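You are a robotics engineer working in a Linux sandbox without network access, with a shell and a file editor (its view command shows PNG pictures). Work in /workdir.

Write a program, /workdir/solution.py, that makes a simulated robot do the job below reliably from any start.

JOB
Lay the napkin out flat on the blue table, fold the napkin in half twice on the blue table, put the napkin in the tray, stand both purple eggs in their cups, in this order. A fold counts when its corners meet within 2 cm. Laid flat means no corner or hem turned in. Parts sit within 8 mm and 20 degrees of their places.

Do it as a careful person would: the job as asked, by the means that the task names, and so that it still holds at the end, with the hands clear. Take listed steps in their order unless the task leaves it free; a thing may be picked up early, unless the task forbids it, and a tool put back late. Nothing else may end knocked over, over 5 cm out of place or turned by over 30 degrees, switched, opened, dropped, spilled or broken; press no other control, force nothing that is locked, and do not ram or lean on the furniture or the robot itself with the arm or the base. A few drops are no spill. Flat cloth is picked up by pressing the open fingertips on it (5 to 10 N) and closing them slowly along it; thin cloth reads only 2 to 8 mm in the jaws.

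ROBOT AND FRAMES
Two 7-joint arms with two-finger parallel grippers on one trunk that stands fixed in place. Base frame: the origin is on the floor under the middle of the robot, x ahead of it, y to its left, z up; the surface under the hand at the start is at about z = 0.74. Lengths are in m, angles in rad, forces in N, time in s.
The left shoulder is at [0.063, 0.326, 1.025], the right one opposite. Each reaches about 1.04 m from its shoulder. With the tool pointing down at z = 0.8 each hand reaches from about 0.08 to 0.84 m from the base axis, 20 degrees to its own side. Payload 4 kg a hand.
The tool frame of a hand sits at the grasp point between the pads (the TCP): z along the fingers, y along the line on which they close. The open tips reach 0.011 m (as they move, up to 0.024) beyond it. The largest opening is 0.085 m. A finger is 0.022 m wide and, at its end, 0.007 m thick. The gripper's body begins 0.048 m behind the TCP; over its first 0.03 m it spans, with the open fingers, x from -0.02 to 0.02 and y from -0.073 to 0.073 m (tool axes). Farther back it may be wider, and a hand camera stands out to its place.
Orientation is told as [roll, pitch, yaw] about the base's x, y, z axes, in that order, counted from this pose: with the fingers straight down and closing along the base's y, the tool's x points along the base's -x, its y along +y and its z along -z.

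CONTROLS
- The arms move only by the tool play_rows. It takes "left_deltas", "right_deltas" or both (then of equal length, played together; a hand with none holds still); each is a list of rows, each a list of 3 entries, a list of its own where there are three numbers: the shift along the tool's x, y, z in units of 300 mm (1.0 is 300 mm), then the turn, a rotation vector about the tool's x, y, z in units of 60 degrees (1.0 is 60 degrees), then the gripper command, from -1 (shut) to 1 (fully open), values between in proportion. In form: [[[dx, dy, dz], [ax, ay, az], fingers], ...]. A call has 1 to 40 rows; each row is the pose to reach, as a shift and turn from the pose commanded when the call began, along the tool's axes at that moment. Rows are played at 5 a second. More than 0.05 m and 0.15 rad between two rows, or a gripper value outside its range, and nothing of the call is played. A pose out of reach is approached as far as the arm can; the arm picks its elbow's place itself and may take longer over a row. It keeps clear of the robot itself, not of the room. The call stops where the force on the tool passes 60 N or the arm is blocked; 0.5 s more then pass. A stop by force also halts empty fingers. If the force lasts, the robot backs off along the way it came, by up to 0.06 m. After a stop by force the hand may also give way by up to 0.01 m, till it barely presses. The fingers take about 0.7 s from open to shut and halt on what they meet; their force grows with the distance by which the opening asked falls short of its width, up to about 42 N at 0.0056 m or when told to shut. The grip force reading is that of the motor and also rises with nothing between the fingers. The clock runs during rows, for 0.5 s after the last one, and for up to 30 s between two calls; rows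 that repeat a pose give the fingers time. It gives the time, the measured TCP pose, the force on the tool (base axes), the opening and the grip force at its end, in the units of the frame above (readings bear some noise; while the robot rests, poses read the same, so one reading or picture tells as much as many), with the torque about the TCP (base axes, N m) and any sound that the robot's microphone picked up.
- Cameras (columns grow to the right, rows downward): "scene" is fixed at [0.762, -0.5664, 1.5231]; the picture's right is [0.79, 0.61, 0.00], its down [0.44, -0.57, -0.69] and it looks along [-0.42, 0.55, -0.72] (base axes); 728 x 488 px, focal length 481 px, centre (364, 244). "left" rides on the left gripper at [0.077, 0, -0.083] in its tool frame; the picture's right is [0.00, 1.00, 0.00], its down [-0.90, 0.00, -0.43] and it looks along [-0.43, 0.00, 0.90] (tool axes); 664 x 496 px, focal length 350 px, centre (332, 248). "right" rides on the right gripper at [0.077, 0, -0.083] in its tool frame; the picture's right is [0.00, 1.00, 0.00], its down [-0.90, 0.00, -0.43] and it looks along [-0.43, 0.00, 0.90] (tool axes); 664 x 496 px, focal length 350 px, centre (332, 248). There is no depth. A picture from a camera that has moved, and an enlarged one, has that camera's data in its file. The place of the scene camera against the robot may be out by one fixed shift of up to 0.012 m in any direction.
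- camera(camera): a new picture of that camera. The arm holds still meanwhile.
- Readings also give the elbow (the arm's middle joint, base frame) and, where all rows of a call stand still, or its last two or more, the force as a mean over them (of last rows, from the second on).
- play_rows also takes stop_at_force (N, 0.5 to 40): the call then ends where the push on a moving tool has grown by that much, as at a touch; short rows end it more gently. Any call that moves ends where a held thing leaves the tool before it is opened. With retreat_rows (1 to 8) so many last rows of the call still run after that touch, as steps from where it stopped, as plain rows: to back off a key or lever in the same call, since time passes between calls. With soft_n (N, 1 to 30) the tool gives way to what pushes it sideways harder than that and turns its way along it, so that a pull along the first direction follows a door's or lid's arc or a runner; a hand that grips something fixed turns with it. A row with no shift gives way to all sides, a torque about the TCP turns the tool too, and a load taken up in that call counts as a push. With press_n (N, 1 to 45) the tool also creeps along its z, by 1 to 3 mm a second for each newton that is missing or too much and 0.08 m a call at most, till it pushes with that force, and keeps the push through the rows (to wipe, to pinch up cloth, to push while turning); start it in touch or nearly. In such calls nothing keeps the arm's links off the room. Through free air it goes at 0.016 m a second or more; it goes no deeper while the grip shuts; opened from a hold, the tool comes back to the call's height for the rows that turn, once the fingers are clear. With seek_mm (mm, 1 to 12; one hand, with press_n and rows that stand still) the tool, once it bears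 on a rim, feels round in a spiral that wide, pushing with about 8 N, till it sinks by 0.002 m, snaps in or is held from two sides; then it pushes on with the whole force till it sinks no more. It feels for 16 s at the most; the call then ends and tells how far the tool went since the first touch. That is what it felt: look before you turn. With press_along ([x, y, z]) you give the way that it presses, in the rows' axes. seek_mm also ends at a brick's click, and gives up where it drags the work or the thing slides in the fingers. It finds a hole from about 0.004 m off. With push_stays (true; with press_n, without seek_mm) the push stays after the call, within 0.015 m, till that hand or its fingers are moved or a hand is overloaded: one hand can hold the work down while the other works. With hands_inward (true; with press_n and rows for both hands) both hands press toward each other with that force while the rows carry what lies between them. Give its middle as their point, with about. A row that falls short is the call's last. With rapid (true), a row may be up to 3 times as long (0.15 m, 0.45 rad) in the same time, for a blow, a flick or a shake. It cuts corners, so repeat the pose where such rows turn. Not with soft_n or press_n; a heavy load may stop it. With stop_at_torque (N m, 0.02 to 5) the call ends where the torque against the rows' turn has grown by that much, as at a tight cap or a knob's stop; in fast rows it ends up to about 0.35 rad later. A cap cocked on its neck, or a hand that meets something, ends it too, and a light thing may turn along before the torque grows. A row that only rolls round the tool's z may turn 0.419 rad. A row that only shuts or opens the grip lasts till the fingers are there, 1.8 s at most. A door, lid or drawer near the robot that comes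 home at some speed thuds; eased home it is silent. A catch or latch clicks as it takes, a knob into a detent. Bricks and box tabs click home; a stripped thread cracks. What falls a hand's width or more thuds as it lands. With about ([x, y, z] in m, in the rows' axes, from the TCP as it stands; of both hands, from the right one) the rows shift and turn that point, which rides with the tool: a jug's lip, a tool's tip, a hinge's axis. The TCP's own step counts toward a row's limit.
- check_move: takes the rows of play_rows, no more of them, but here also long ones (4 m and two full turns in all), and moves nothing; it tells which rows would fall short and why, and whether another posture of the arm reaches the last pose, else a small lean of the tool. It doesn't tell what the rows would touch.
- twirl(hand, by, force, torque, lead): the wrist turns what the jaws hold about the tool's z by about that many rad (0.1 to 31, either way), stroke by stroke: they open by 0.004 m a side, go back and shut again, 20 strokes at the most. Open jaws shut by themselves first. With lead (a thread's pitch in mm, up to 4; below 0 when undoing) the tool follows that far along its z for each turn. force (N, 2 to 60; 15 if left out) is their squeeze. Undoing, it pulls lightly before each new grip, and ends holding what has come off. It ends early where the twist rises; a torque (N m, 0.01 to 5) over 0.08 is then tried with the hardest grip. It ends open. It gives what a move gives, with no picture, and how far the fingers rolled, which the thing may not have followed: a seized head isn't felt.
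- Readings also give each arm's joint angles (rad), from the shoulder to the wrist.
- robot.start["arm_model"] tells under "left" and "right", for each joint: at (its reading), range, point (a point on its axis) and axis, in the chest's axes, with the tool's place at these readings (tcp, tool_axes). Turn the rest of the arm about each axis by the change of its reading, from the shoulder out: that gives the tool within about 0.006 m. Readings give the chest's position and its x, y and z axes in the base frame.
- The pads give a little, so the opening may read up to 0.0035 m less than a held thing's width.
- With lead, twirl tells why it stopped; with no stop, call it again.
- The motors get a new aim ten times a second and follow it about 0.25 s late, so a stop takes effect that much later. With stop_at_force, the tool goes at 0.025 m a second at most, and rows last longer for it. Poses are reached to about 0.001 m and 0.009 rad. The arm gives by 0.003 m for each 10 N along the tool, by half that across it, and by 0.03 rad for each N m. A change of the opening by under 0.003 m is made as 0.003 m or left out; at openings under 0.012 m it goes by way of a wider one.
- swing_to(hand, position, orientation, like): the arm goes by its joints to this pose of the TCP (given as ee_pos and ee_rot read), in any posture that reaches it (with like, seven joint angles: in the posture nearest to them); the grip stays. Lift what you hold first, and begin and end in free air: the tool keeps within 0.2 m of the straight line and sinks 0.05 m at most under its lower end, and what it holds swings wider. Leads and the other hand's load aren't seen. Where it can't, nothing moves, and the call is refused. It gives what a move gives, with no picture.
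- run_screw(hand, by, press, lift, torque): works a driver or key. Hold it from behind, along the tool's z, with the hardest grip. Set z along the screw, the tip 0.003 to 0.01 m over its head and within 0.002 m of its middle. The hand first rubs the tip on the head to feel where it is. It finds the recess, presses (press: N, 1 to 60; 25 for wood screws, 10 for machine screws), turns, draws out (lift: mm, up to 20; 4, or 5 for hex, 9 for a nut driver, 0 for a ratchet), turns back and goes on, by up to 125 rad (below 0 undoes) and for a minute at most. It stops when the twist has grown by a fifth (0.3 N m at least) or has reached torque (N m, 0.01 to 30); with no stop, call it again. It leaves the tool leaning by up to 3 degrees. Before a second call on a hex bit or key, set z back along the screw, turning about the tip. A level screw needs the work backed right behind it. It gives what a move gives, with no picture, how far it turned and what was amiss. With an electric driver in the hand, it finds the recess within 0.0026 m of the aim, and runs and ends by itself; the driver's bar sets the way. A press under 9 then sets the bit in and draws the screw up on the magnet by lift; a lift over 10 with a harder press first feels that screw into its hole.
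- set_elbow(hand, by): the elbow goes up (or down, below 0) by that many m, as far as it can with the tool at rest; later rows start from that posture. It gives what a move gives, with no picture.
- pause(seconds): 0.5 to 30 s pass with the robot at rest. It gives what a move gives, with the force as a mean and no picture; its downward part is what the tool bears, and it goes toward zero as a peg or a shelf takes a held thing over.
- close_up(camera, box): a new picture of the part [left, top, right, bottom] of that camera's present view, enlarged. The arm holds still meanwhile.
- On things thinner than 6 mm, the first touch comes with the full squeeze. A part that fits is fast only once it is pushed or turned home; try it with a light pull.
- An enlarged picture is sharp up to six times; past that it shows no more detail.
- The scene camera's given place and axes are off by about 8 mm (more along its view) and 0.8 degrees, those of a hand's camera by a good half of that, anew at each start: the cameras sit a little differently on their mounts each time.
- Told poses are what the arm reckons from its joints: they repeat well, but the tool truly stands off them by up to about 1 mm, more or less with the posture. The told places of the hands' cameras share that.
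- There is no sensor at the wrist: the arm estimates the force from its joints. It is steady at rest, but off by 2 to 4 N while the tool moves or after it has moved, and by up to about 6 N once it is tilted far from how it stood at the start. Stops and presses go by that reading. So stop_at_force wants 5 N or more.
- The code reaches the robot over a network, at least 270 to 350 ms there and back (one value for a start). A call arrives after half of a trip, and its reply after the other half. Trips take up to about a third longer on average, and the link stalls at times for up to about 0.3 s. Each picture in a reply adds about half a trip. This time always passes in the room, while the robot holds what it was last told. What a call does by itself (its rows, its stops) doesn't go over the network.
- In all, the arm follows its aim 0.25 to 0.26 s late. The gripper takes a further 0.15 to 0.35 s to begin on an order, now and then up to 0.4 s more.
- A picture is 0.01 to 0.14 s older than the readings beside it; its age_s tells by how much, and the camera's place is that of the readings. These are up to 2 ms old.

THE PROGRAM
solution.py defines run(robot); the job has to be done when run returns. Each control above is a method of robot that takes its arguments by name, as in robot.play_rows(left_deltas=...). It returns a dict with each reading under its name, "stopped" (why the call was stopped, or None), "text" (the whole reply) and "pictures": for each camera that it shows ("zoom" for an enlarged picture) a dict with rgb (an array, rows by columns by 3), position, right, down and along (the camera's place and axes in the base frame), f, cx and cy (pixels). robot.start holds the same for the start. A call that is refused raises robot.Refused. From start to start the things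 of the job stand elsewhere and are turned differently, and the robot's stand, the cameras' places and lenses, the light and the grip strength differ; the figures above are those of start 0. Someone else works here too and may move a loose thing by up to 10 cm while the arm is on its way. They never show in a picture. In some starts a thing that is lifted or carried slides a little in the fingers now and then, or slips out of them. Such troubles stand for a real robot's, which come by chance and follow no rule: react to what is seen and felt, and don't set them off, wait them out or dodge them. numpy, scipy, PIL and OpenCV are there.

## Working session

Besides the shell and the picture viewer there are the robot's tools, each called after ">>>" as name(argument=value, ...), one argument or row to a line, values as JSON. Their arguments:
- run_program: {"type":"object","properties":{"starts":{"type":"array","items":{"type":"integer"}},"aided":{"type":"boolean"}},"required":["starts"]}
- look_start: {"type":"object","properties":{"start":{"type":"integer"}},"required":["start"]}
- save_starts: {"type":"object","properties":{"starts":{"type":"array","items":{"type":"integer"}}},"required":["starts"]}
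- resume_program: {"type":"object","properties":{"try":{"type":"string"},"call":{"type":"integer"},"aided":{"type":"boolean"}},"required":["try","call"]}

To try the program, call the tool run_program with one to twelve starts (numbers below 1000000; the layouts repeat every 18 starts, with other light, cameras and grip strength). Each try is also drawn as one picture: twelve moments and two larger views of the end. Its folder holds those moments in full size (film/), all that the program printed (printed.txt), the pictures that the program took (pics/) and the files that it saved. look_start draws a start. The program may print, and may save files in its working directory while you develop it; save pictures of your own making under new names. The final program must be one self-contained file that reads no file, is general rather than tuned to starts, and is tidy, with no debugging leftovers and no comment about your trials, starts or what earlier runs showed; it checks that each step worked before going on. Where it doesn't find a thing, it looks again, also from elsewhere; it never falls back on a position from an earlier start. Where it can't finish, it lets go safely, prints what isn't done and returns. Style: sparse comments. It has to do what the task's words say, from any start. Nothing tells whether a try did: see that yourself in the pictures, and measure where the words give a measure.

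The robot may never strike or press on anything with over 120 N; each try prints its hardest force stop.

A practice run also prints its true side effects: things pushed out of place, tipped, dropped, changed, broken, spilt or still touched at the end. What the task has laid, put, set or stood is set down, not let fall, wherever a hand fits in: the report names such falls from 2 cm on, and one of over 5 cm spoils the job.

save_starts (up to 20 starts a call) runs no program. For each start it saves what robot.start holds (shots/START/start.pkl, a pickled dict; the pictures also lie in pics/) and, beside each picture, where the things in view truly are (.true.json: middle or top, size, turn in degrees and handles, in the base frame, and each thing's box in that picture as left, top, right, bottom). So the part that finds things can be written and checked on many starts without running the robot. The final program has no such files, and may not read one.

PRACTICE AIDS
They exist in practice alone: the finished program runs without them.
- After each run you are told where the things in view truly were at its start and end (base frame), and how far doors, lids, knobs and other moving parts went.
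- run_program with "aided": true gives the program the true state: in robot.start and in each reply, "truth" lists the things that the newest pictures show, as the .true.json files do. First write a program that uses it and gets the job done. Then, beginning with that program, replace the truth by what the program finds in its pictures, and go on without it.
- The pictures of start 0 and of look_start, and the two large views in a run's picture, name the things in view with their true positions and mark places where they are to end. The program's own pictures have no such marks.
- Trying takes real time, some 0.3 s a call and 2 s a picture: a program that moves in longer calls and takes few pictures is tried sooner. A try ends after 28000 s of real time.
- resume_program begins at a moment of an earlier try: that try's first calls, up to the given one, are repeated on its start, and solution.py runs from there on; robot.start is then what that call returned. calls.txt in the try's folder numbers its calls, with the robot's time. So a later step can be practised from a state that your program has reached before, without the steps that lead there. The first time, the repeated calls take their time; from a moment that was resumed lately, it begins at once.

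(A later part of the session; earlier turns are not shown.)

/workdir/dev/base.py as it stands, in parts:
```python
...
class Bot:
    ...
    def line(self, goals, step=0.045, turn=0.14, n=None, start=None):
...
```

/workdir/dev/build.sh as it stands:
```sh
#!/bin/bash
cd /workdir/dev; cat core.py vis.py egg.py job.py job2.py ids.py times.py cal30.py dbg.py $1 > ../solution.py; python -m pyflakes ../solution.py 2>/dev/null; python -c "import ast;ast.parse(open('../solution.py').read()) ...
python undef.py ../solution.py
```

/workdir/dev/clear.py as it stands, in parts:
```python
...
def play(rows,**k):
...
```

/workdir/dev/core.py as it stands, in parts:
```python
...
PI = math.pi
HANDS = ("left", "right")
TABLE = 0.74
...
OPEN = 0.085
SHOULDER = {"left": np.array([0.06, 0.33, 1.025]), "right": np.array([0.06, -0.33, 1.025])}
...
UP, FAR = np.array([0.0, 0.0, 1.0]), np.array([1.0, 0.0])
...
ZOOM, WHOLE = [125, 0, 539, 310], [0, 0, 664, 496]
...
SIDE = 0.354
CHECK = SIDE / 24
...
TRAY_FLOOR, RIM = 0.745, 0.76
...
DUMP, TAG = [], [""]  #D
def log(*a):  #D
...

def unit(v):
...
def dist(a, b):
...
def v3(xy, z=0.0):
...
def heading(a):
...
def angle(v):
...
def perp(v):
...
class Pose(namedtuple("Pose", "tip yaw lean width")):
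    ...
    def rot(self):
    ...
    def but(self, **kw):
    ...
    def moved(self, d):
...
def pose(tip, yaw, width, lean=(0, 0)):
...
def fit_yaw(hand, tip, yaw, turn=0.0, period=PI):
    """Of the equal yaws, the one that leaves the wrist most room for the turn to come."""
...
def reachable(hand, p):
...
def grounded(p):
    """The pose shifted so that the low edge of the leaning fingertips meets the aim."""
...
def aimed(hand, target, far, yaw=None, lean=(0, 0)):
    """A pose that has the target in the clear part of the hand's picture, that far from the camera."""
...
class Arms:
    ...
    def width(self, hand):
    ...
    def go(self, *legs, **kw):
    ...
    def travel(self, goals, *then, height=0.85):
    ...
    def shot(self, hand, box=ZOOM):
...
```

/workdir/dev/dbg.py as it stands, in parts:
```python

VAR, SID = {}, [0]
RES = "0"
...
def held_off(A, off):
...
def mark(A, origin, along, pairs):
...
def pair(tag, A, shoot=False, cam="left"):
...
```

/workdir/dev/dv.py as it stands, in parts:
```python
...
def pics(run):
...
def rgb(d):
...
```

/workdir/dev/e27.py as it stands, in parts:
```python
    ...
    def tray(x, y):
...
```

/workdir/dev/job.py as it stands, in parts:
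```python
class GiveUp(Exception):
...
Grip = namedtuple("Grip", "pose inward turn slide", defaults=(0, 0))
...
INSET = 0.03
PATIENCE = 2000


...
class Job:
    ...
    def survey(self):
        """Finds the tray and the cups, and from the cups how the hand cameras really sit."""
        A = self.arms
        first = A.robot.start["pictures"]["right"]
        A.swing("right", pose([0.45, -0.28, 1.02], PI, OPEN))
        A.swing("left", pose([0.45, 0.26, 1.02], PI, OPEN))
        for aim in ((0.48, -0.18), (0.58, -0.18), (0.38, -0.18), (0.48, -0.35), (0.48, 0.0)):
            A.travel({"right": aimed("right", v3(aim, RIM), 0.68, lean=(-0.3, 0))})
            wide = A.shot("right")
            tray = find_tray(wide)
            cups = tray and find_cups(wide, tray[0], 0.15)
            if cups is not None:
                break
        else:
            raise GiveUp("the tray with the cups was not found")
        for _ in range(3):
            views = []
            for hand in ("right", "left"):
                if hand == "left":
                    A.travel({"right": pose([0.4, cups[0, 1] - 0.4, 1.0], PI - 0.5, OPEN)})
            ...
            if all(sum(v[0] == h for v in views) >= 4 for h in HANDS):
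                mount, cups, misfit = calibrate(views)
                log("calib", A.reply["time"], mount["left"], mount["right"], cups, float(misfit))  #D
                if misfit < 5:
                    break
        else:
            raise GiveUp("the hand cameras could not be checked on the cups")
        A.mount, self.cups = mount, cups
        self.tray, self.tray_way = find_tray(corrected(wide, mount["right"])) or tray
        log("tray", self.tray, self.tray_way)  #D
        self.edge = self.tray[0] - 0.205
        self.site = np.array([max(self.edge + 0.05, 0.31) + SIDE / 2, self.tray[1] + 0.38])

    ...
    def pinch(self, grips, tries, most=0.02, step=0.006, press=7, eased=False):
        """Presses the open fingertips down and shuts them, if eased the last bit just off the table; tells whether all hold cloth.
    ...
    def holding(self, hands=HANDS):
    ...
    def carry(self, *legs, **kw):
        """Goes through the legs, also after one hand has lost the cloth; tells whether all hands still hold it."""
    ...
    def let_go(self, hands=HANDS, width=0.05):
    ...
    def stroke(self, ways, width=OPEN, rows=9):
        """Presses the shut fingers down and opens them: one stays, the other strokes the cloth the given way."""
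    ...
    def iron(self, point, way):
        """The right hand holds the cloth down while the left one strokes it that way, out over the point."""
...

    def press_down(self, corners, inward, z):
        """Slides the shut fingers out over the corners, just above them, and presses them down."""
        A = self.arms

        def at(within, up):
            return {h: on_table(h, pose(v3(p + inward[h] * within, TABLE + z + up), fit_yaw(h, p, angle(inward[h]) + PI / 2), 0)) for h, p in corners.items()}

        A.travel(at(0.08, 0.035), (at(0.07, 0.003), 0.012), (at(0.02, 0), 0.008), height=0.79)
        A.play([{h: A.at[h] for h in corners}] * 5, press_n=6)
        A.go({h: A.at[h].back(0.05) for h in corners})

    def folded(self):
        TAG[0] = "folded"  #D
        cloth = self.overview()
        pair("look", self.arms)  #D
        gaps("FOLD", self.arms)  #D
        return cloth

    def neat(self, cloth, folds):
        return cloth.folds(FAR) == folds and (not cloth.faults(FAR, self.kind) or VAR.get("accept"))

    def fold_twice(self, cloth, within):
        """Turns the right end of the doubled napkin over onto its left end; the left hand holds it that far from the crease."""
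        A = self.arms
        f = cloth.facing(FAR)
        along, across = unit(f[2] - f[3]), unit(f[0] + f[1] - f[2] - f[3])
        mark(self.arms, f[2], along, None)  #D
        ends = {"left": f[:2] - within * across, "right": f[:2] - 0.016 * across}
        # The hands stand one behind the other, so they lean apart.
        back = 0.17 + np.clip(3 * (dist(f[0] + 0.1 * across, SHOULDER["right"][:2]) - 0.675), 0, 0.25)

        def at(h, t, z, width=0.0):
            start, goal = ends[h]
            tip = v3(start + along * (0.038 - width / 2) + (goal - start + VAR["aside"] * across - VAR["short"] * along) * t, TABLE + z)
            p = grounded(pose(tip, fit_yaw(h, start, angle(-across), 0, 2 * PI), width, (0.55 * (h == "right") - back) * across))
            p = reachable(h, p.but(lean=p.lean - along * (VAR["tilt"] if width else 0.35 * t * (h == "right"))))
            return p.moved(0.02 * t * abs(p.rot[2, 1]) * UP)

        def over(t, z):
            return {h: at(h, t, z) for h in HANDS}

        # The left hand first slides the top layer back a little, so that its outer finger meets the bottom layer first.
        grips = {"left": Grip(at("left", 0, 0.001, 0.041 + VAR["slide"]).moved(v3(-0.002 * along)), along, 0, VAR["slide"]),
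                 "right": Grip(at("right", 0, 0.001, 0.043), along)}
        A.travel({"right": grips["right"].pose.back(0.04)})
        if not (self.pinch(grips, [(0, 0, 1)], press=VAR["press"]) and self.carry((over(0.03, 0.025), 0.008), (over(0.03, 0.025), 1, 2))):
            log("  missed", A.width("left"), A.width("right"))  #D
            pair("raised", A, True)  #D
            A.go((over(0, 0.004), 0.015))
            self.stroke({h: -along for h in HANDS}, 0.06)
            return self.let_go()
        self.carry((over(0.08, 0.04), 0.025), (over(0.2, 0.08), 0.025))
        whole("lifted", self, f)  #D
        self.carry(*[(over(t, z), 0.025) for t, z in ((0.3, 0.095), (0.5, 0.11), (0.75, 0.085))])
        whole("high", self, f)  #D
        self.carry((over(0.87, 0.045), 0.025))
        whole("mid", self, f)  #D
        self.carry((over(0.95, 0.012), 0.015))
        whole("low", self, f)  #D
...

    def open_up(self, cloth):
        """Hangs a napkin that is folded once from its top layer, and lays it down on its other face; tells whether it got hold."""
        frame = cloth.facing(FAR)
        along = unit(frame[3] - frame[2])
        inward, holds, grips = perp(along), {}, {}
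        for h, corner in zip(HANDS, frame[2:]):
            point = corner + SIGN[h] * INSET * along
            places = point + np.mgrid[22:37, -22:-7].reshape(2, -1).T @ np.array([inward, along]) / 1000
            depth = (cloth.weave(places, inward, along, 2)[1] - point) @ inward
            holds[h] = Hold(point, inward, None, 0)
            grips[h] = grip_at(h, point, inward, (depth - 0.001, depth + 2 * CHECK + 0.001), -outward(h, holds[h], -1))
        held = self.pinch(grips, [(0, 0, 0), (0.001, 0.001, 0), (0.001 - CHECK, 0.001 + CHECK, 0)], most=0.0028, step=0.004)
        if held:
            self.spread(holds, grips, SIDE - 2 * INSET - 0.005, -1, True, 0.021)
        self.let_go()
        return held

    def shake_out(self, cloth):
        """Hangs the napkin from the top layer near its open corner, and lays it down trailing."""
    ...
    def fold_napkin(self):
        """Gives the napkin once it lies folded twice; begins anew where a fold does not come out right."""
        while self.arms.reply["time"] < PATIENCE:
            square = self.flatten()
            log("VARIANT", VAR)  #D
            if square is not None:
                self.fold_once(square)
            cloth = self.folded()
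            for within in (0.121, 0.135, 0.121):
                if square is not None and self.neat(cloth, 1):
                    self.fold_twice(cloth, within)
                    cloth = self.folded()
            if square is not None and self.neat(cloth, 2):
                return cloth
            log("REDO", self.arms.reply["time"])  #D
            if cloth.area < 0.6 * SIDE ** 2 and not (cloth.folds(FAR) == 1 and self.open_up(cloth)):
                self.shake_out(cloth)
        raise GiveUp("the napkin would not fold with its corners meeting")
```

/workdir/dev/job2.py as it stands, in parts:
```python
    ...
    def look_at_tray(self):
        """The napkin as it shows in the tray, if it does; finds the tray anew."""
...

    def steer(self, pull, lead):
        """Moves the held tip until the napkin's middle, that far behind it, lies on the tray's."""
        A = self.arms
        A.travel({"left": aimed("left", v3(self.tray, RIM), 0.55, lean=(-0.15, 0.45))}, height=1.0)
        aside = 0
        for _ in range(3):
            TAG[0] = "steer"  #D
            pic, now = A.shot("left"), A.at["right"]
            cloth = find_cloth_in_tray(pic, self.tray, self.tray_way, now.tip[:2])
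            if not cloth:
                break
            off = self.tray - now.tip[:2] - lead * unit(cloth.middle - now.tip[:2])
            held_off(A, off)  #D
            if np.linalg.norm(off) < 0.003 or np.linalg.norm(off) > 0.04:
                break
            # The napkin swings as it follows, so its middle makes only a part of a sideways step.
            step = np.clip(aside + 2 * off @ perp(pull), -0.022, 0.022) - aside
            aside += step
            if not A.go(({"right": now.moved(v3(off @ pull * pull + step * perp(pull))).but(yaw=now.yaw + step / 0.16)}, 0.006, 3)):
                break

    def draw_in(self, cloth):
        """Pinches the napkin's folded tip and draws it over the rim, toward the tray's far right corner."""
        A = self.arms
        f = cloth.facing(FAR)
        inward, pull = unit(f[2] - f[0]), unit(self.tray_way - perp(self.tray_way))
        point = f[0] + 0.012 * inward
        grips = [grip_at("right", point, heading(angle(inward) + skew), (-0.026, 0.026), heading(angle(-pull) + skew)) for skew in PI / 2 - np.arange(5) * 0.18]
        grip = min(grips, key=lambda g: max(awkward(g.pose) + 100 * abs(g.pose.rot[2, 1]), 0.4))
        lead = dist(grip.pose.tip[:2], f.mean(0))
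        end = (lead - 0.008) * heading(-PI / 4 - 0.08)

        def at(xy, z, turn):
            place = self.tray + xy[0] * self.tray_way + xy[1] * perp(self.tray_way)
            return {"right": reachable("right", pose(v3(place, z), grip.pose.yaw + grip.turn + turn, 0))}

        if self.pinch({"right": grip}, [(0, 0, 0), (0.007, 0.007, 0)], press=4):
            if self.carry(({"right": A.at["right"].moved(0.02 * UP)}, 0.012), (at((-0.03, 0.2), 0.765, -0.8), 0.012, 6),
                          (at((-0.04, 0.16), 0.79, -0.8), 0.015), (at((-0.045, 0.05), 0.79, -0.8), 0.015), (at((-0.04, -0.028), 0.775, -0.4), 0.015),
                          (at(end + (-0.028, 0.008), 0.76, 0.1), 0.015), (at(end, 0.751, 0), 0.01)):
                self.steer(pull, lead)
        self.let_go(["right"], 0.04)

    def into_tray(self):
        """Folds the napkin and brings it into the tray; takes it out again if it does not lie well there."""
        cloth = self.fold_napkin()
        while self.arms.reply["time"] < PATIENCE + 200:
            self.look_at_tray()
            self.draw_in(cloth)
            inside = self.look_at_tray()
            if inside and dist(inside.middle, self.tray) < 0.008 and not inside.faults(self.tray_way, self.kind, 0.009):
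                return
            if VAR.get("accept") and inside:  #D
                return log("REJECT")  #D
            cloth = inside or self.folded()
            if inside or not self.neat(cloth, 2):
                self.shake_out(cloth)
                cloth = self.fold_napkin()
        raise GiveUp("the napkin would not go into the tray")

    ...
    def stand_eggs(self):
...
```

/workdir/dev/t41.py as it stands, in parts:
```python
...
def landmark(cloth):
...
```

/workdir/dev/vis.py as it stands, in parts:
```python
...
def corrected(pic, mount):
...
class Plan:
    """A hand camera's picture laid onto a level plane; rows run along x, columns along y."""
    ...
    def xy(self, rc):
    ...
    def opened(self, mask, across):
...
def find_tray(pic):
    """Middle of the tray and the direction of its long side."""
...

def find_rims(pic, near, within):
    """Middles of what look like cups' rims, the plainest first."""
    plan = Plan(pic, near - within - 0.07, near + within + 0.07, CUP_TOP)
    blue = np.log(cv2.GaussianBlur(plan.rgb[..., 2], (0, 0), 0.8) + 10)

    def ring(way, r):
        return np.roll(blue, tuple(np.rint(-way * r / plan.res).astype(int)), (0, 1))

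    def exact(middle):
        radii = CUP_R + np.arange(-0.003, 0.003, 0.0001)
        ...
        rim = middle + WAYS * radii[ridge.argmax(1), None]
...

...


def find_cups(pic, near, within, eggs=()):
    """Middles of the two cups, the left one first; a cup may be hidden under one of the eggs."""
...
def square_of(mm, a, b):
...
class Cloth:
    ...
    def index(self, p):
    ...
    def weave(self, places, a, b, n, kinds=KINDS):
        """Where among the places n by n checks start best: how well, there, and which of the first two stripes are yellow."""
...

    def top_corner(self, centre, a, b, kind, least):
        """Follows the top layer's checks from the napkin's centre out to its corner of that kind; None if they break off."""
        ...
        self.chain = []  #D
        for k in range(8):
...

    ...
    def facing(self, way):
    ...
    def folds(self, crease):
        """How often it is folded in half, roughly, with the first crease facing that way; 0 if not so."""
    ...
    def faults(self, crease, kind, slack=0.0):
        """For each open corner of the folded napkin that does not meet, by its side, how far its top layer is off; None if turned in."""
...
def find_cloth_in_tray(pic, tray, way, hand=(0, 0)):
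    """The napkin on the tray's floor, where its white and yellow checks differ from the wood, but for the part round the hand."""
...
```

View /workdir/w/m.png

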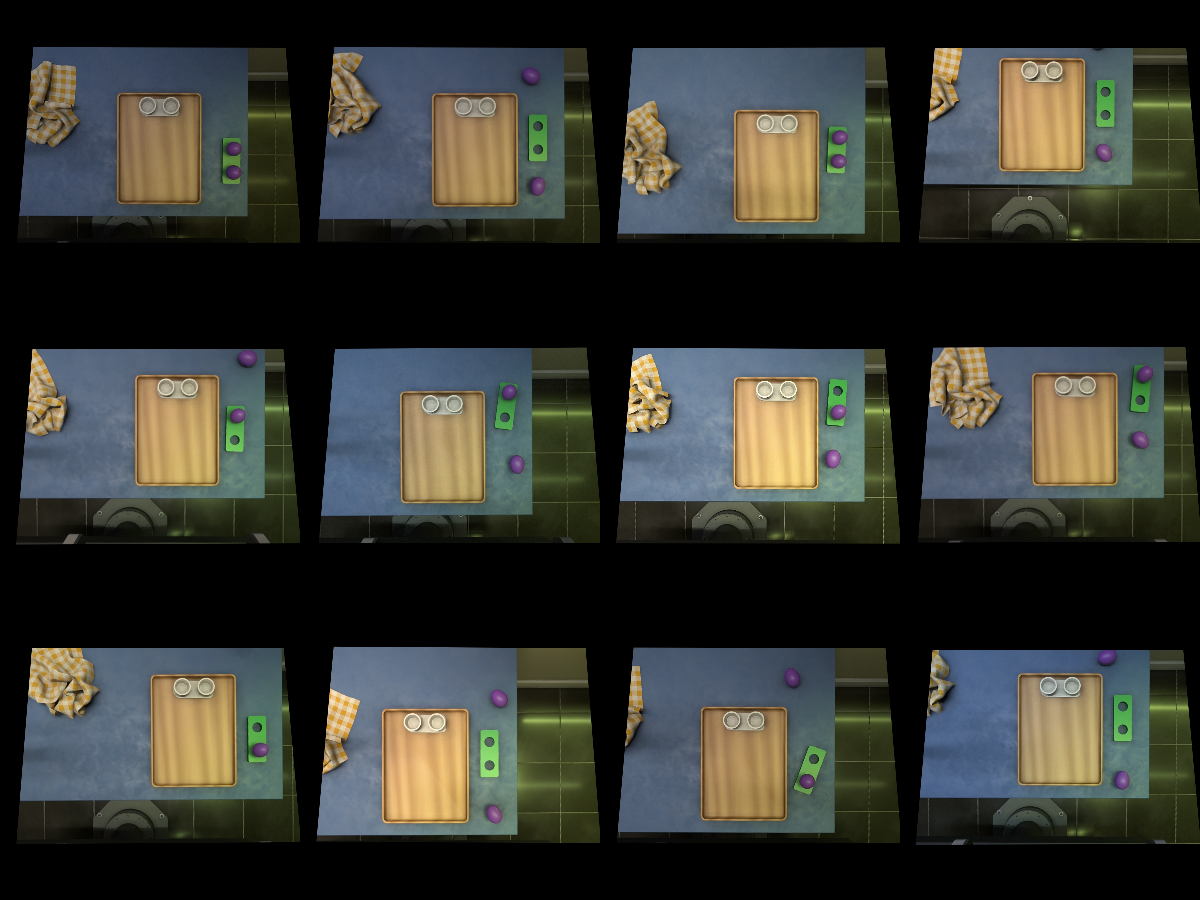

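```bash
cd /workdir/dev; cp job.py job_v82.py; cp job2.py job2_v82.py; cp vis.py vis_v82.py
python - <<'E'
import re
def sub(path, a, b):
    s=open(path).read(); assert s.count(a)==1,(path,a,s.count(a)); open(path,'w').write(s.replace(a,b))
sub('vis.py','''def find_rims(pic''','''def find_edge(pic, tray):
    """How far ahead the blue table begins, beside the tray; None if that is not in the picture."""
    plan = Plan(pic, tray + (-0.4, 0.14), tray + (0, 0.24), TABLE)
    r, _, b = plan.rgb.transpose(2, 0, 1)
    first = int(np.median(plan.opened(plan.seen & (b > 1.2 * r) & (b > 0.55 * np.median(b[-100:])), 0.015).argmax(0)))
    return plan.xy((first, 0))[0] if first > 3 and plan.seen[first - 3].mean() > 0.5 else None


def find_rims(pic''')
sub('vis.py','''    def top_corner(self''','''    def landmark(self):
        """Four by four checks round the folded napkin's middle: how far from their start the middle is, and their kind."""
        f = self.facing(FAR)
        a, b = unit(f[1] - f[0]), unit(f[3] - f[0])
        _, p, kind = self.weave(self.middle - 2 * CHECK * (a + b) + square_of(8, a, b), a, b, 4)
        return np.array([a, b]) @ (self.middle - p), kind

    def middle_by(self, landmark, near, way):
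        """The middle of the napkin, facing about that way, by its landmark near the given place; None if it is not there."""
        (off, kind), found = landmark, []
        for a in map(heading, angle(way) + PI / 2 + np.arange(-8, 9) * 0.05):
            lead = off[0] * a + off[1] * perp(a)
            match, p, _ = self.weave(near - lead + square_of(13, a, perp(a)), a, perp(a), 4, [kind])
            found.append((match, *(p + lead)))
        log("  landmark", round(max(found)[0], 2), np.rint(1000 * (max(found)[1:] - near)))  #D
        return np.array(max(found)[1:]) if max(found)[0] > 0.7 else None

    def top_corner(self''')
sub('job.py','''            cups = tray and find_cups(wide, tray[0], 0.15)
            if cups is not None:''','''            cups = tray and find_edge(wide, tray[0]) and find_cups(wide, tray[0], 0.15)
            if cups is not None:''')
sub('job.py','''        self.tray, self.tray_way = find_tray(corrected(wide, mount["right"])) or tray
        log("tray", self.tray, self.tray_way)  #D
        self.edge = self.tray[0] - 0.205
''','''        self.tray, self.tray_way = find_tray(corrected(wide, mount["right"])) or tray
        self.edge = find_edge(corrected(wide, mount["right"]), self.tray) or find_edge(wide, tray[0])
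        log("tray", self.tray, self.tray_way, "edge", self.tray[0] - self.edge)  #D
''')
s=open('job.py').read()
i=s.index('    def press_down('); j=s.index('    def folded(')
s=s[:i]+s[j:]
i=s.index('    def neat('); j=s.index('    def open_up(')
s=s[:i]+'''    def neat(self, cloth, folds):
        if VAR.get("accept"):  #D
            log("NEAT", cloth.folds(FAR) == folds and not cloth.faults(FAR, self.kind, 0.003 * folds - 0.001))  #D
            return cloth.folds(FAR) == folds  #D
        return cloth.folds(FAR) == folds and not cloth.faults(FAR, self.kind, 0.003 * folds - 0.001)

    def shortfall(self, corner, along, across):
        """How much farther the held end has to go, by how far from the left far corner the new crease lies."""
        TAG[0] = "mid"  #D
        plan = Plan(self.arms.shot("left", WHOLE), corner - 0.28, corner + 0.06, TABLE + 0.01)
        runs = np.arange(0.12, 0.21, 0.0005)
        lines = corner - np.multiply.outer(np.arange(0.04, 0.085, 0.01), across)[:, None] - np.multiply.outer(runs, along)
        table = plan.at(plan.warm, lines) < np.percentile(plan.warm[plan.seen], 10) + 0.17
        crease = np.median([runs[line.argmax()] if line.any() else SIDE / 2 for line in table])
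        log("  crease", round(1000 * crease, 1))  #D
        return np.interp(crease, (0.15, 0.174, 0.185, 0.195), (-0.047, -0.001, 0.014, 0.028))

    def iron_fold(self, corner, along, across):
        """Strokes the second fold's top layers out to their hems, line by line from the left far corner."""
        for near in (0.024, 0.108, 0.157):
            self.iron(corner - near * across, along)
        pair("swept", self.arms, bool(VAR.get("shots")))  #D

    def fold_twice(self, cloth, within):
        """Turns the right end of the doubled napkin over onto its left end; the left hand holds it that far from the crease."""
        A = self.arms
        f = cloth.facing(FAR)
        along, across = unit(f[2] - f[3]), unit(f[0] + f[1] - f[2] - f[3])
        mark(self.arms, f[2], along, None)  #D
        ends = {"left": f[:2] - within * across, "right": f[:2] - 0.016 * across}
        # The hands stand one behind the other, so they lean apart.
        back = 0.17 + np.clip(3 * (dist(f[0] + 0.1 * across, SHOULDER["right"][:2]) - 0.675), 0, 0.25)

        def at(h, t, z, width=0.0, more=0.0):
            start, goal = ends[h]
            tip = v3(start + along * (0.038 - width / 2 + more) + (goal - start - 0.004 * across - 0.078 * along) * t, TABLE + z)
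            p = grounded(pose(tip, fit_yaw(h, start, angle(-across), 0, 2 * PI), width, (0.55 * (h == "right") - back) * across))
            p = reachable(h, p.but(lean=p.lean - along * (0.03 if width else 0.35 * t * (h == "right"))))
            return p.moved(0.02 * t * abs(p.rot[2, 1]) * UP)

        def over(t, z, more=0.0):
            return {h: at(h, t, z, 0, more) for h in HANDS}

        # The left hand first slides the top layer back a little, so that its outer finger meets the bottom layer first.
        grips = {"left": Grip(at("left", 0, 0.001, 0.047, -0.002), along, 0, 0.006), "right": Grip(at("right", 0, 0.001, 0.043), along)}
        A.travel({"right": grips["right"].pose.back(0.04)})
        if not (self.pinch(grips, [(0, 0, 1)], press=9) and self.carry((over(0.03, 0.025), 0.008), (over(0.03, 0.025), 1, 2))):
            log("  missed", A.width("left"), A.width("right"))  #D
            A.go((over(0, 0.004), 0.015))
            self.stroke({h: -along for h in HANDS}, 0.06)
            return self.let_go()
        self.carry(*[(over(t, z), 0.025) for t, z in ((0.08, 0.04), (0.2, 0.08), (0.3, 0.095), (0.5, 0.11), (0.75, 0.085), (0.87, 0.045))])
        more = self.shortfall(f[1], along, across)
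        pair("mid", A)  #D
        self.carry((over(0.95, 0.014, more), 0.015), (over(1, 0.011, more), 0.008))
        pair("carried", A, bool(VAR.get("shots")))  #D
        A.play([{"left": A.at["left"].but(width=OPEN), "right": A.at["right"].but(width=0.035)}] * 3)
        A.go(({h: reachable(h, p.moved(0.05 * UP)) for h, p in A.at.items()}, 0.025))
        A.go({h: A.at[h].moved(v3(along) * (0.02 if h == "left" else -0.13)).but(width=0) for h in HANDS})
        pair("opened", A, bool(VAR.get("shots")))  #D
        self.iron_fold(f[1], along, across)

'''+s[j:]
open('job.py','w').write(s)
E
cat > t43.py <<'E'
from dv import *
for r in sorted(glob.glob('../runs/057_*')+glob.glob('../runs/067_*')):
    ds=list(pics(r)); d=ds[0]; pic=rgb(d)
    m=[e for e in ds if e['hand']=='right'][-1]['mount']
    tr=find_tray(pic); e0=find_edge(pic,tr[0])
    pic=corrected(pic,m); tr=find_tray(pic); e=find_edge(pic,tr[0])
    print(r[-2:], tr[0].round(3), round(e0,3), round(e,4), round(tr[0][0]-e,4), end=' | ')
E
python t43.py
```

```text
18 [ 0.452 -0.18 ] 0.251 0.249 0.203 | 19 [ 0.452 -0.231] 0.242 0.248 0.204 | 20 [ 0.402 -0.229] 0.198 0.198 0.204 | 21 [ 0.552 -0.131] 0.346 0.348 0.204 | 22 [ 0.501 -0.23 ] 0.304 0.297 0.204 | 23 [ 0.45  -0.131] 0.252 0.246 0.204 | 24 [ 0.502 -0.232] 0.295 0.299 0.203 | 25 [ 0.502 -0.231] 0.303 0.298 0.204 | 26 [ 0.501 -0.28 ] 0.298 0.298 0.203 | Traceback (most recent call last):
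  File "/workdir/dev/t43.py", line 7, in <module>
    print(r[-2:], tr[0].round(3), round(e0,3), round(e,4), round(tr[0][0]-e,4), end=' | ')
                                  ~~~~~^^^^^^
TypeError: type NoneType doesn't define __round__ method
```

```bash
cd /workdir/dev
python - <<'E'
def sub(path, a, b):
    s=open(path).read(); assert s.count(a)==1,(path,a,s.count(a)); open(path,'w').write(s.replace(a,b))
sub('job.py','cups = tray and find_edge(wide, tray[0]) and find_cups(','cups = tray and find_cups(')
sub('job.py','''        self.edge = find_edge(corrected(wide, mount["right"]), self.tray) or find_edge(wide, tray[0])
''','''        for aside in ((-0.05, 0.3), (-0.12, 0.2), (0.05, 0.2)):
            A.travel({"left": aimed("left", v3(self.tray + aside, TABLE), 0.58)})
            self.edge = find_edge(A.shot("left"), self.tray)
            if self.edge:
                break
        else:
            raise GiveUp("the table's near edge was not found")
''')
sub('vis.py','tray + (-0.4, 0.14), tray + (0, 0.24), TABLE)','tray + (-0.4, 0.14), tray + (0, 0.3), TABLE)')
sub('job.py','''            for within in (0.121, 0.135, 0.121):
                if square is not None and self.neat(cloth, 1):
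                    self.fold_twice(cloth, within)
                    cloth = self.folded()
            if square is not None and self.neat(cloth, 2):
                return cloth
''','''            for within in (0.121, 0.135, 0.121):
                if square is not None and self.neat(cloth, 1):
                    self.fold_twice(cloth, within)
                    cloth = self.folded()
            if square is not None and cloth.folds(FAR) == 2 and cloth.faults(FAR, self.kind, 0.005).get("left", 0) is None:
                log("REIRON")  #D
                f = cloth.facing(FAR)
                self.arms.travel({h: pose(v3(f[1] + (0, y), 0.83), fit_yaw(h, f[1], PI, 0, 2 * PI), 0, (0, lean))
                                  for h, y, lean in (("left", -0.04, 0.3), ("right", -0.17, -0.6))})
                self.iron_fold(f[1], unit(f[1] - f[0]), unit(f[1] - f[2]))
                cloth = self.folded()
            if square is not None and self.neat(cloth, 2):
                return cloth
''')
s=open('job2.py').read()
i=s.index('    def steer('); j=s.index('    def draw_in(')
s=s[:i]+'''    def astray(self, cloth, near):
        """The step that brings the napkin, its middle about there, to the tray's middle; None if it does not show."""
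        middle = cloth.middle_by(self.landmark, near + LAG, self.tray_way)
        return None if middle is None else self.tray - middle + LAG

    def steer(self, pull, lead):
        """Moves the held tip until the napkin's middle, about that far behind it, lies on the tray's."""
        A = self.arms
        A.travel({"left": aimed("left", v3(self.tray, RIM), 0.55, lean=(-0.15, 0.45))}, height=1.0)
        aside = 0
        for _ in range(4):
            TAG[0] = "steer"  #D
            pic, now = A.shot("left"), A.at["right"]
            cloth = find_cloth_in_tray(pic, self.tray, self.tray_way, now.tip[:2])
            off = cloth and self.astray(cloth, now.tip[:2] + lead * unit(cloth.middle - now.tip[:2]))
            if off is None:
                break
            held_off(A, off)  #D
            if not 0.002 < np.linalg.norm(off) < 0.04:
                break
            # The napkin swings as it follows, so its middle makes only a part of a sideways step.
            step = np.clip(aside + 2 * off @ perp(pull), -0.026, 0.026) - aside
            aside += step
            if not A.go(({"right": now.moved(v3(off @ pull * pull + step * perp(pull))).but(yaw=now.yaw + step / 0.16)}, 0.006, 3)):
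                break

    def nudge(self, step):
        """Slides the napkin in the tray by that step, under the open fingertips."""
        A = self.arms
        p = reachable("right", pose(v3(self.tray - step, TRAY_FLOOR + 0.005), fit_yaw("right", self.tray, PI), 0.06))
        A.travel({"right": p.back(0.04)}, ({"right": p}, 0.02))
        A.play([{"right": A.at["right"].moved(v3(step) * t)} for t in (0, 0, 0, 0, 0.25, 0.5, 0.75, 1, 1, 1)], press_n=5)
        A.go(({"right": A.at["right"].back(0.06)}, 0.025))

'''+s[j:]
i=s.index('    def into_tray('); j=s.index('    # Eggs')
s=s[:i]+'''    def settled(self):
        """The napkin if it shows in the tray, and whether it lies well there, after a nudge or two if need be."""
        for nudges in (2, 1, 0):
            cloth = self.look_at_tray()
            off = cloth and self.astray(cloth, cloth.middle)
            if off is None or cloth.faults(self.tray_way, self.kind, 0.011):
                return cloth, False
            held_off(self.arms, off)  #D
            if VAR.pop("nudge", 0):  #D
                self.nudge(off)  #D
                continue  #D
            if np.linalg.norm(off) < 0.0065 or not nudges:
                return cloth, np.linalg.norm(off) < 0.008
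            self.nudge(off)

    def into_tray(self, cloth):
        """Brings the folded napkin into the tray; folds it anew if it comes undone on the way."""
        for _ in range(4):
            self.landmark = cloth.landmark()
            self.look_at_tray()
            self.draw_in(cloth)
            inside, well = self.settled()
            if well:
                return
            if VAR.get("accept") and inside:  #D
                return log("REJECT")  #D
            cloth = inside or self.folded()
            if inside or not self.neat(cloth, 2):
                if self.arms.reply["time"] > PATIENCE:
                    break
                self.shake_out(cloth)
                cloth = self.fold_napkin()
        raise GiveUp("the napkin would not go neatly into the tray")

'''+s[j:]
s=s.replace('''        end = (lead - 0.008) * heading(-PI / 4 - 0.08)''','''        end = (lead - 0.011) * heading(-PI / 4 - 0.08)''')
open('job2.py','w').write(s)
sub('job.py','PATIENCE = 2000\n','''# How far the top layer's checks seem to lie ahead of the napkin as a whole, once it is drawn into the tray.
LAG = np.array([0.005, -0.004])
PATIENCE = 700
''')
E
cat > fin.py <<'E'

    def withdraw(self):
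        """Sets down and lets go of whatever the hands hold, and takes them clear."""
        A = self.arms
        for hand in HANDS:
            if A.at[hand].width < OPEN and A.at[hand].tip[2] < 0.8 or self.holding([hand]):
                self.let_go([hand], OPEN)
        A.travel({h: reachable(h, p.but(tip=v3(p.tip, max(p.tip[2], 0.98)))) for h, p in A.at.items()})


def run(robot):
    job = Job(robot)
    todo = ["lay the napkin flat and fold it twice", "put the napkin in the tray", "stand both eggs in their cups"]
    try:
        job.survey()
        cloth = job.fold_napkin()
        del todo[0]
        job.into_tray(cloth)
        del todo[0]
        job.stand_eggs()
        del todo[0]
    except (GiveUp, robot.Refused) as trouble:
        print("Stopped:", trouble)
    finally:
        print("Not done: " + "; ".join(todo) if todo else "Done.")
        job.withdraw()
E
sed -n '/def draw_in/,/def settled/p' job2.py; cat mk.py | head -60
```

```text
    def draw_in(self, cloth):
        """Pinches the napkin's folded tip and draws it over the rim, toward the tray's far right corner."""
        A = self.arms
        f = cloth.facing(FAR)
        inward, pull = unit(f[2] - f[0]), unit(self.tray_way - perp(self.tray_way))
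        point = f[0] + 0.012 * inward
        grips = [grip_at("right", point, heading(angle(inward) + skew), (-0.026, 0.026), heading(angle(-pull) + skew)) for skew in PI / 2 - np.arange(5) * 0.18]
        grip = min(grips, key=lambda g: max(awkward(g.pose) + 100 * abs(g.pose.rot[2, 1]), 0.4))
        lead = dist(grip.pose.tip[:2], f.mean(0))
        end = (lead - 0.011) * heading(-PI / 4 - 0.08)

        def at(xy, z, turn):
            place = self.tray + xy[0] * self.tray_way + xy[1] * perp(self.tray_way)
            return {"right": reachable("right", pose(v3(place, z), grip.pose.yaw + grip.turn + turn, 0))}

        if self.pinch({"right": grip}, [(0, 0, 0), (0.007, 0.007, 0)], press=4):
            if self.carry(({"right": A.at["right"].moved(0.02 * UP)}, 0.012), (at((-0.03, 0.2), 0.765, -0.8), 0.012, 6),
                          (at((-0.04, 0.16), 0.79, -0.8), 0.015), (at((-0.045, 0.05), 0.79, -0.8), 0.015), (at((-0.04, -0.028), 0.775, -0.4), 0.015),
                          (at(end + (-0.028, 0.008), 0.76, 0.1), 0.015), (at(end, 0.751, 0), 0.01)):
                self.steer(pull, lead)
        self.let_go(["right"], 0.04)

    def settled(self):
"""kinematic mock: mk.py sid 'code using J, A'"""
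import pickle, json, sys, os, runpy, numpy as np, math
from scipy.spatial.transform import Rotation as Rot
F=np.diag([-1.,1,-1])
class Robot:
    class Refused(Exception): pass
    def __init__(s,n):
        s.start=pickle.load(open(f'/workdir/shots/{n}/start.pkl','rb')); s.r=dict(s.start,stopped=None,text='')
    def play_rows(s,rapid=False,**k):
        for h in ('left','right'):
            rows=k.get(h+'_deltas')
            if not rows: continue
            assert len(rows)<=40
            R=Rot.from_euler('xyz',s.r[h+'_ee_rot']).as_matrix()@F; p=np.array(s.r[h+'_ee_pos']); q0,Q0=p,R; n=len(rows)
            for d,a,g in rows:
                q=p+R@np.array(d)*0.3; Q=R@Rot.from_rotvec(np.array(a)*math.pi/3).as_matrix()
                assert np.linalg.norm(q-q0)<0.05*(1+2*rapid) and Rot.from_matrix(Q0.T@Q).magnitude()<0.15*(1+2*rapid)
                q0,Q0=q,Q
            s.r[h+'_ee_pos']=q.tolist(); s.r[h+'_ee_rot']=Rot.from_matrix(Q@F).as_euler('xyz').tolist(); s.r[h+'_gripper_width']=max(0.003,(g+1)/2*0.085)
        s.r['time']+=n*0.2+0.9
        print(round(s.r['time'],1),n,*[np.round(s.r[h+'_ee_pos']+s.r[h+'_ee_rot']+[s.r[h+'_gripper_width']],3).tolist() for h in ('left','right') if h+'_deltas' in k],*[x for x in k if 'deltas' not in x])
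        return dict(s.r)
    def swing_to(s,hand,position,orientation,like=None):
        s.r[hand+'_ee_pos']=position; s.r[hand+'_ee_rot']=orientation; return dict(s.r)
    def close_up(s,camera,box): return dict(pictures={'zoom':s.start['pictures'][camera]})
os.chdir('/tmp'); open('log.txt','w')
G=runpy.run_path('/workdir/solution.py'); G=G['run'].__globals__
sid=int(sys.argv[1]); G['J']=J=G['Job'](Robot(sid)); G['A']=J.arms; G['quick'](J,sid); J.arms.seen={}
exec(sys.argv[2],G)
```

```bash
cd /workdir/dev
python - <<'E'
def sub(path, a, b):
    s=open(path).read(); assert s.count(a)==1,(path,a,s.count(a)); open(path,'w').write(s.replace(a,b))
sub('fin.py','''        for hand in HANDS:
            if A.at[hand].width < OPEN and A.at[hand].tip[2] < 0.8 or self.holding([hand]):
                self.let_go([hand], OPEN)
''','''        busy = [h for h in HANDS if self.holding([h]) or A.at[h].tip[2] < 0.8]
        if busy:
            self.let_go(busy)
''')
sub('vis.py','''        """The middle of the napkin, facing about that way, by its landmark near the given place; None if it is not there."""
        (off, kind), found = landmark, []
        for a in map(heading, angle(way) + PI / 2 + np.arange(-8, 9) * 0.05):
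            lead = off[0] * a + off[1] * perp(a)
            match, p, _ = self.weave(near - lead + square_of(13, a, perp(a)), a, perp(a), 4, [kind])
            found.append((match, *(p + lead)))
        log("  landmark", round(max(found)[0], 2), np.rint(1000 * (max(found)[1:] - near)))  #D
        return np.array(max(found)[1:]) if max(found)[0] > 0.7 else None
''','''        """The napkin's middle and its turn from that way, by its landmark near the given place; None if it is not there."""
        (off, kind), found = landmark, []
        for turn in np.arange(-9, 10) * 0.05:
            a = perp(heading(angle(way) + turn))
            lead = off[0] * a + off[1] * perp(a)
            match, p, _ = self.weave(near - lead + square_of(13, a, perp(a)), a, perp(a), 4, [kind])
            found.append((match, turn, p + lead))
        match, turn, middle = max(found)
        log("  landmark", round(match, 2), round(turn, 2), np.rint(1000 * (middle - near)))  #D
        return (middle, turn) if match > 0.7 else None
''')
sub('job2.py','''        """The step that brings the napkin, its middle about there, to the tray's middle; None if it does not show."""
        middle = cloth.middle_by(self.landmark, near + LAG, self.tray_way)
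        return None if middle is None else self.tray - middle + LAG
''','''        """The step and the turn that set the napkin, its middle about there, square on the tray's middle; None if it does not show."""
        seen = cloth.middle_by(self.landmark, near + LAG, self.tray_way)
        return seen and (self.tray - seen[0] + LAG, -seen[1])
''')
sub('job2.py','''            off = cloth and self.astray(cloth, now.tip[:2] + lead * unit(cloth.middle - now.tip[:2]))
            if off is None:
                break
''','''            seen = cloth and self.astray(cloth, now.tip[:2] + lead * unit(cloth.middle - now.tip[:2]))
            if not seen:
                break
            off = seen[0]
''')
sub('job2.py','-0.026, 0.026) - aside','-0.022, 0.022) - aside')
sub('job2.py','''    def nudge(self, step):
        """Slides the napkin in the tray by that step, under the open fingertips."""''','''    def nudge(self, step, turn):
        """Slides and turns the napkin in the tray, under the open fingertips."""''')
sub('job2.py','''        A.play([{"right": A.at["right"].moved(v3(step) * t)} for t in (0, 0, 0, 0, 0.25, 0.5, 0.75, 1, 1, 1)], press_n=5)
''','''        now = A.at["right"]
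        A.play([{"right": now.moved(v3(step) * t).but(yaw=now.yaw + turn * t)} for t in (0, 0, 0, 0, 0.2, 0.4, 0.6, 0.8, 1, 1, 1)], press_n=5)
''')
sub('job2.py','''            off = cloth and self.astray(cloth, cloth.middle)
            if off is None or cloth.faults(self.tray_way, self.kind, 0.011):
                return cloth, False
            held_off(self.arms, off)  #D
            if VAR.pop("nudge", 0):  #D
                self.nudge(off)  #D
                continue  #D
            if np.linalg.norm(off) < 0.0065 or not nudges:
                return cloth, np.linalg.norm(off) < 0.008
            self.nudge(off)
''','''            seen = cloth and self.astray(cloth, cloth.middle)
            if not seen or cloth.faults(self.tray_way, self.kind, 0.011):
                return cloth, False
            step, turn = seen
            held_off(self.arms, step)  #D
            if VAR.pop("nudge", 0):  #D
                self.nudge(step, np.clip(turn, -0.15, 0.15))  #D
                continue  #D
            share = max(np.linalg.norm(step) / 0.008, abs(turn) / 0.35)
            if share < 0.8 or not nudges:
                return cloth, share < 1.1
            self.nudge(step, np.clip(turn, -0.15, 0.15))
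''')
s=open('dbg.py').read()
open('dbg.py','w').write(s.replace('VAR, SID = {}, [0]','real_run = run\nVAR, SID = {}, [0]'))
E
sed -i 's/job2.py ids.py/job2.py fin.py ids.py/' build.sh
cat > m11.py <<'E'


def main(robot):
    VAR.update(limit=300, accept=1, nudge=1, shots=1)
    Job.shake_out = Job.open_up = lambda *a: 1 / 0
    eggs = Job.stand_eggs

    def stand(J):
        if J.arms.reply["time"] < 400:
            eggs(J)
            log("DONE", J.arms.reply["time"])

    Job.stand_eggs = stand
    real_run(robot)
E
cat > strip.py <<'E'
import re,sys
src="".join(open('/workdir/dev/'+f).read() for f in ('head.py','core.py','vis.py','egg.py','job.py','job2.py','fin.py'))
src="".join(l for l in src.splitlines(True) if not l.rstrip().endswith('#D'))
src=re.sub(r'\n{4,}','\n\n\n',src).strip()+"\n"
open(sys.argv[1],'w').write(src)
E
cat > head.py <<'E'
"""Lays a napkin flat, folds it twice, puts it in the tray and stands two eggs in their cups."""
E
./build.sh m11.py; python strip.py /workdir/w/final.py; python -m pyflakes /workdir/w/final.py; python undef.py /workdir/w/final.py x; wc /workdir/w/final.py; grep -n 'VAR\|log(\|TAG' /workdir/w/final.py
python mk.py 15 "
J.kind=(0,0)
J.nudge(np.array([0.005,-0.003]),0.1)
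f=np.array([[0.57,0.26],[0.57,0.44],[0.39,0.44],[0.39,0.26]])
A.travel({h:J.rest(h) for h in HANDS})
A.travel({h: pose(v3(f[1] + (0, y), 0.83), fit_yaw(h, f[1], PI, 0, 2 * PI), 0, (0, lean)) for h, y, lean in (('left', -0.04, 0.3), ('right', -0.17, -0.6))})
print(room(A.at), [p.yaw for p in A.at.values()])
J.withdraw()
"
```

```text
undefined: {}
undefined: {}
unused: ['_', '__init__', 'e', 'force']
 1419  9563 73196 /workdir/w/final.py
325:    blue = np.log(cv2.GaussianBlur(plan.rgb[..., 2], (0, 0), 0.8) + 10)
3.3 12 [0.547, -0.077, 0.774, 0.0, 0.0, 3.142, 0.06]
6.4 11 [0.552, -0.08, 0.774, 0.0, 0.0, -3.042, 0.06] press_n
7.9 3 [0.552, -0.08, 0.834, 0.0, 0.0, -3.042, 0.06]
10.8 10 [0.42, 0.65, 1.024, 0.0, 0.0, 3.142, 0.085] [0.42, -0.12, 1.024, 0.0, 0.0, -3.142, 0.085]
14.1 12 [0.57, 0.407, 0.853, 0.3, 0.0, 3.142, 0.003] [0.57, 0.256, 0.85, -0.6, 0.0, -3.142, 0.003]
0.08585368446575947 [3.141592653589793, 3.141592653589793]
15.8 4 [0.57, 0.407, 0.788, 0.3, 0.0, 3.142, 0.003] [0.57, 0.256, 0.785, -0.6, 0.0, -3.142, 0.003]
17.9 6 [0.57, 0.425, 0.845, 0.3, 0.0, 3.142, 0.05] [0.57, 0.223, 0.834, -0.6, 0.0, -3.142, 0.05]
19.6 4 [0.57, 0.425, 1.003, 0.3, 0.0, 3.142, 0.05] [0.57, 0.223, 1.0, -0.6, 0.0, -3.142, 0.05]
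python3.13: No module named pyflakes
```

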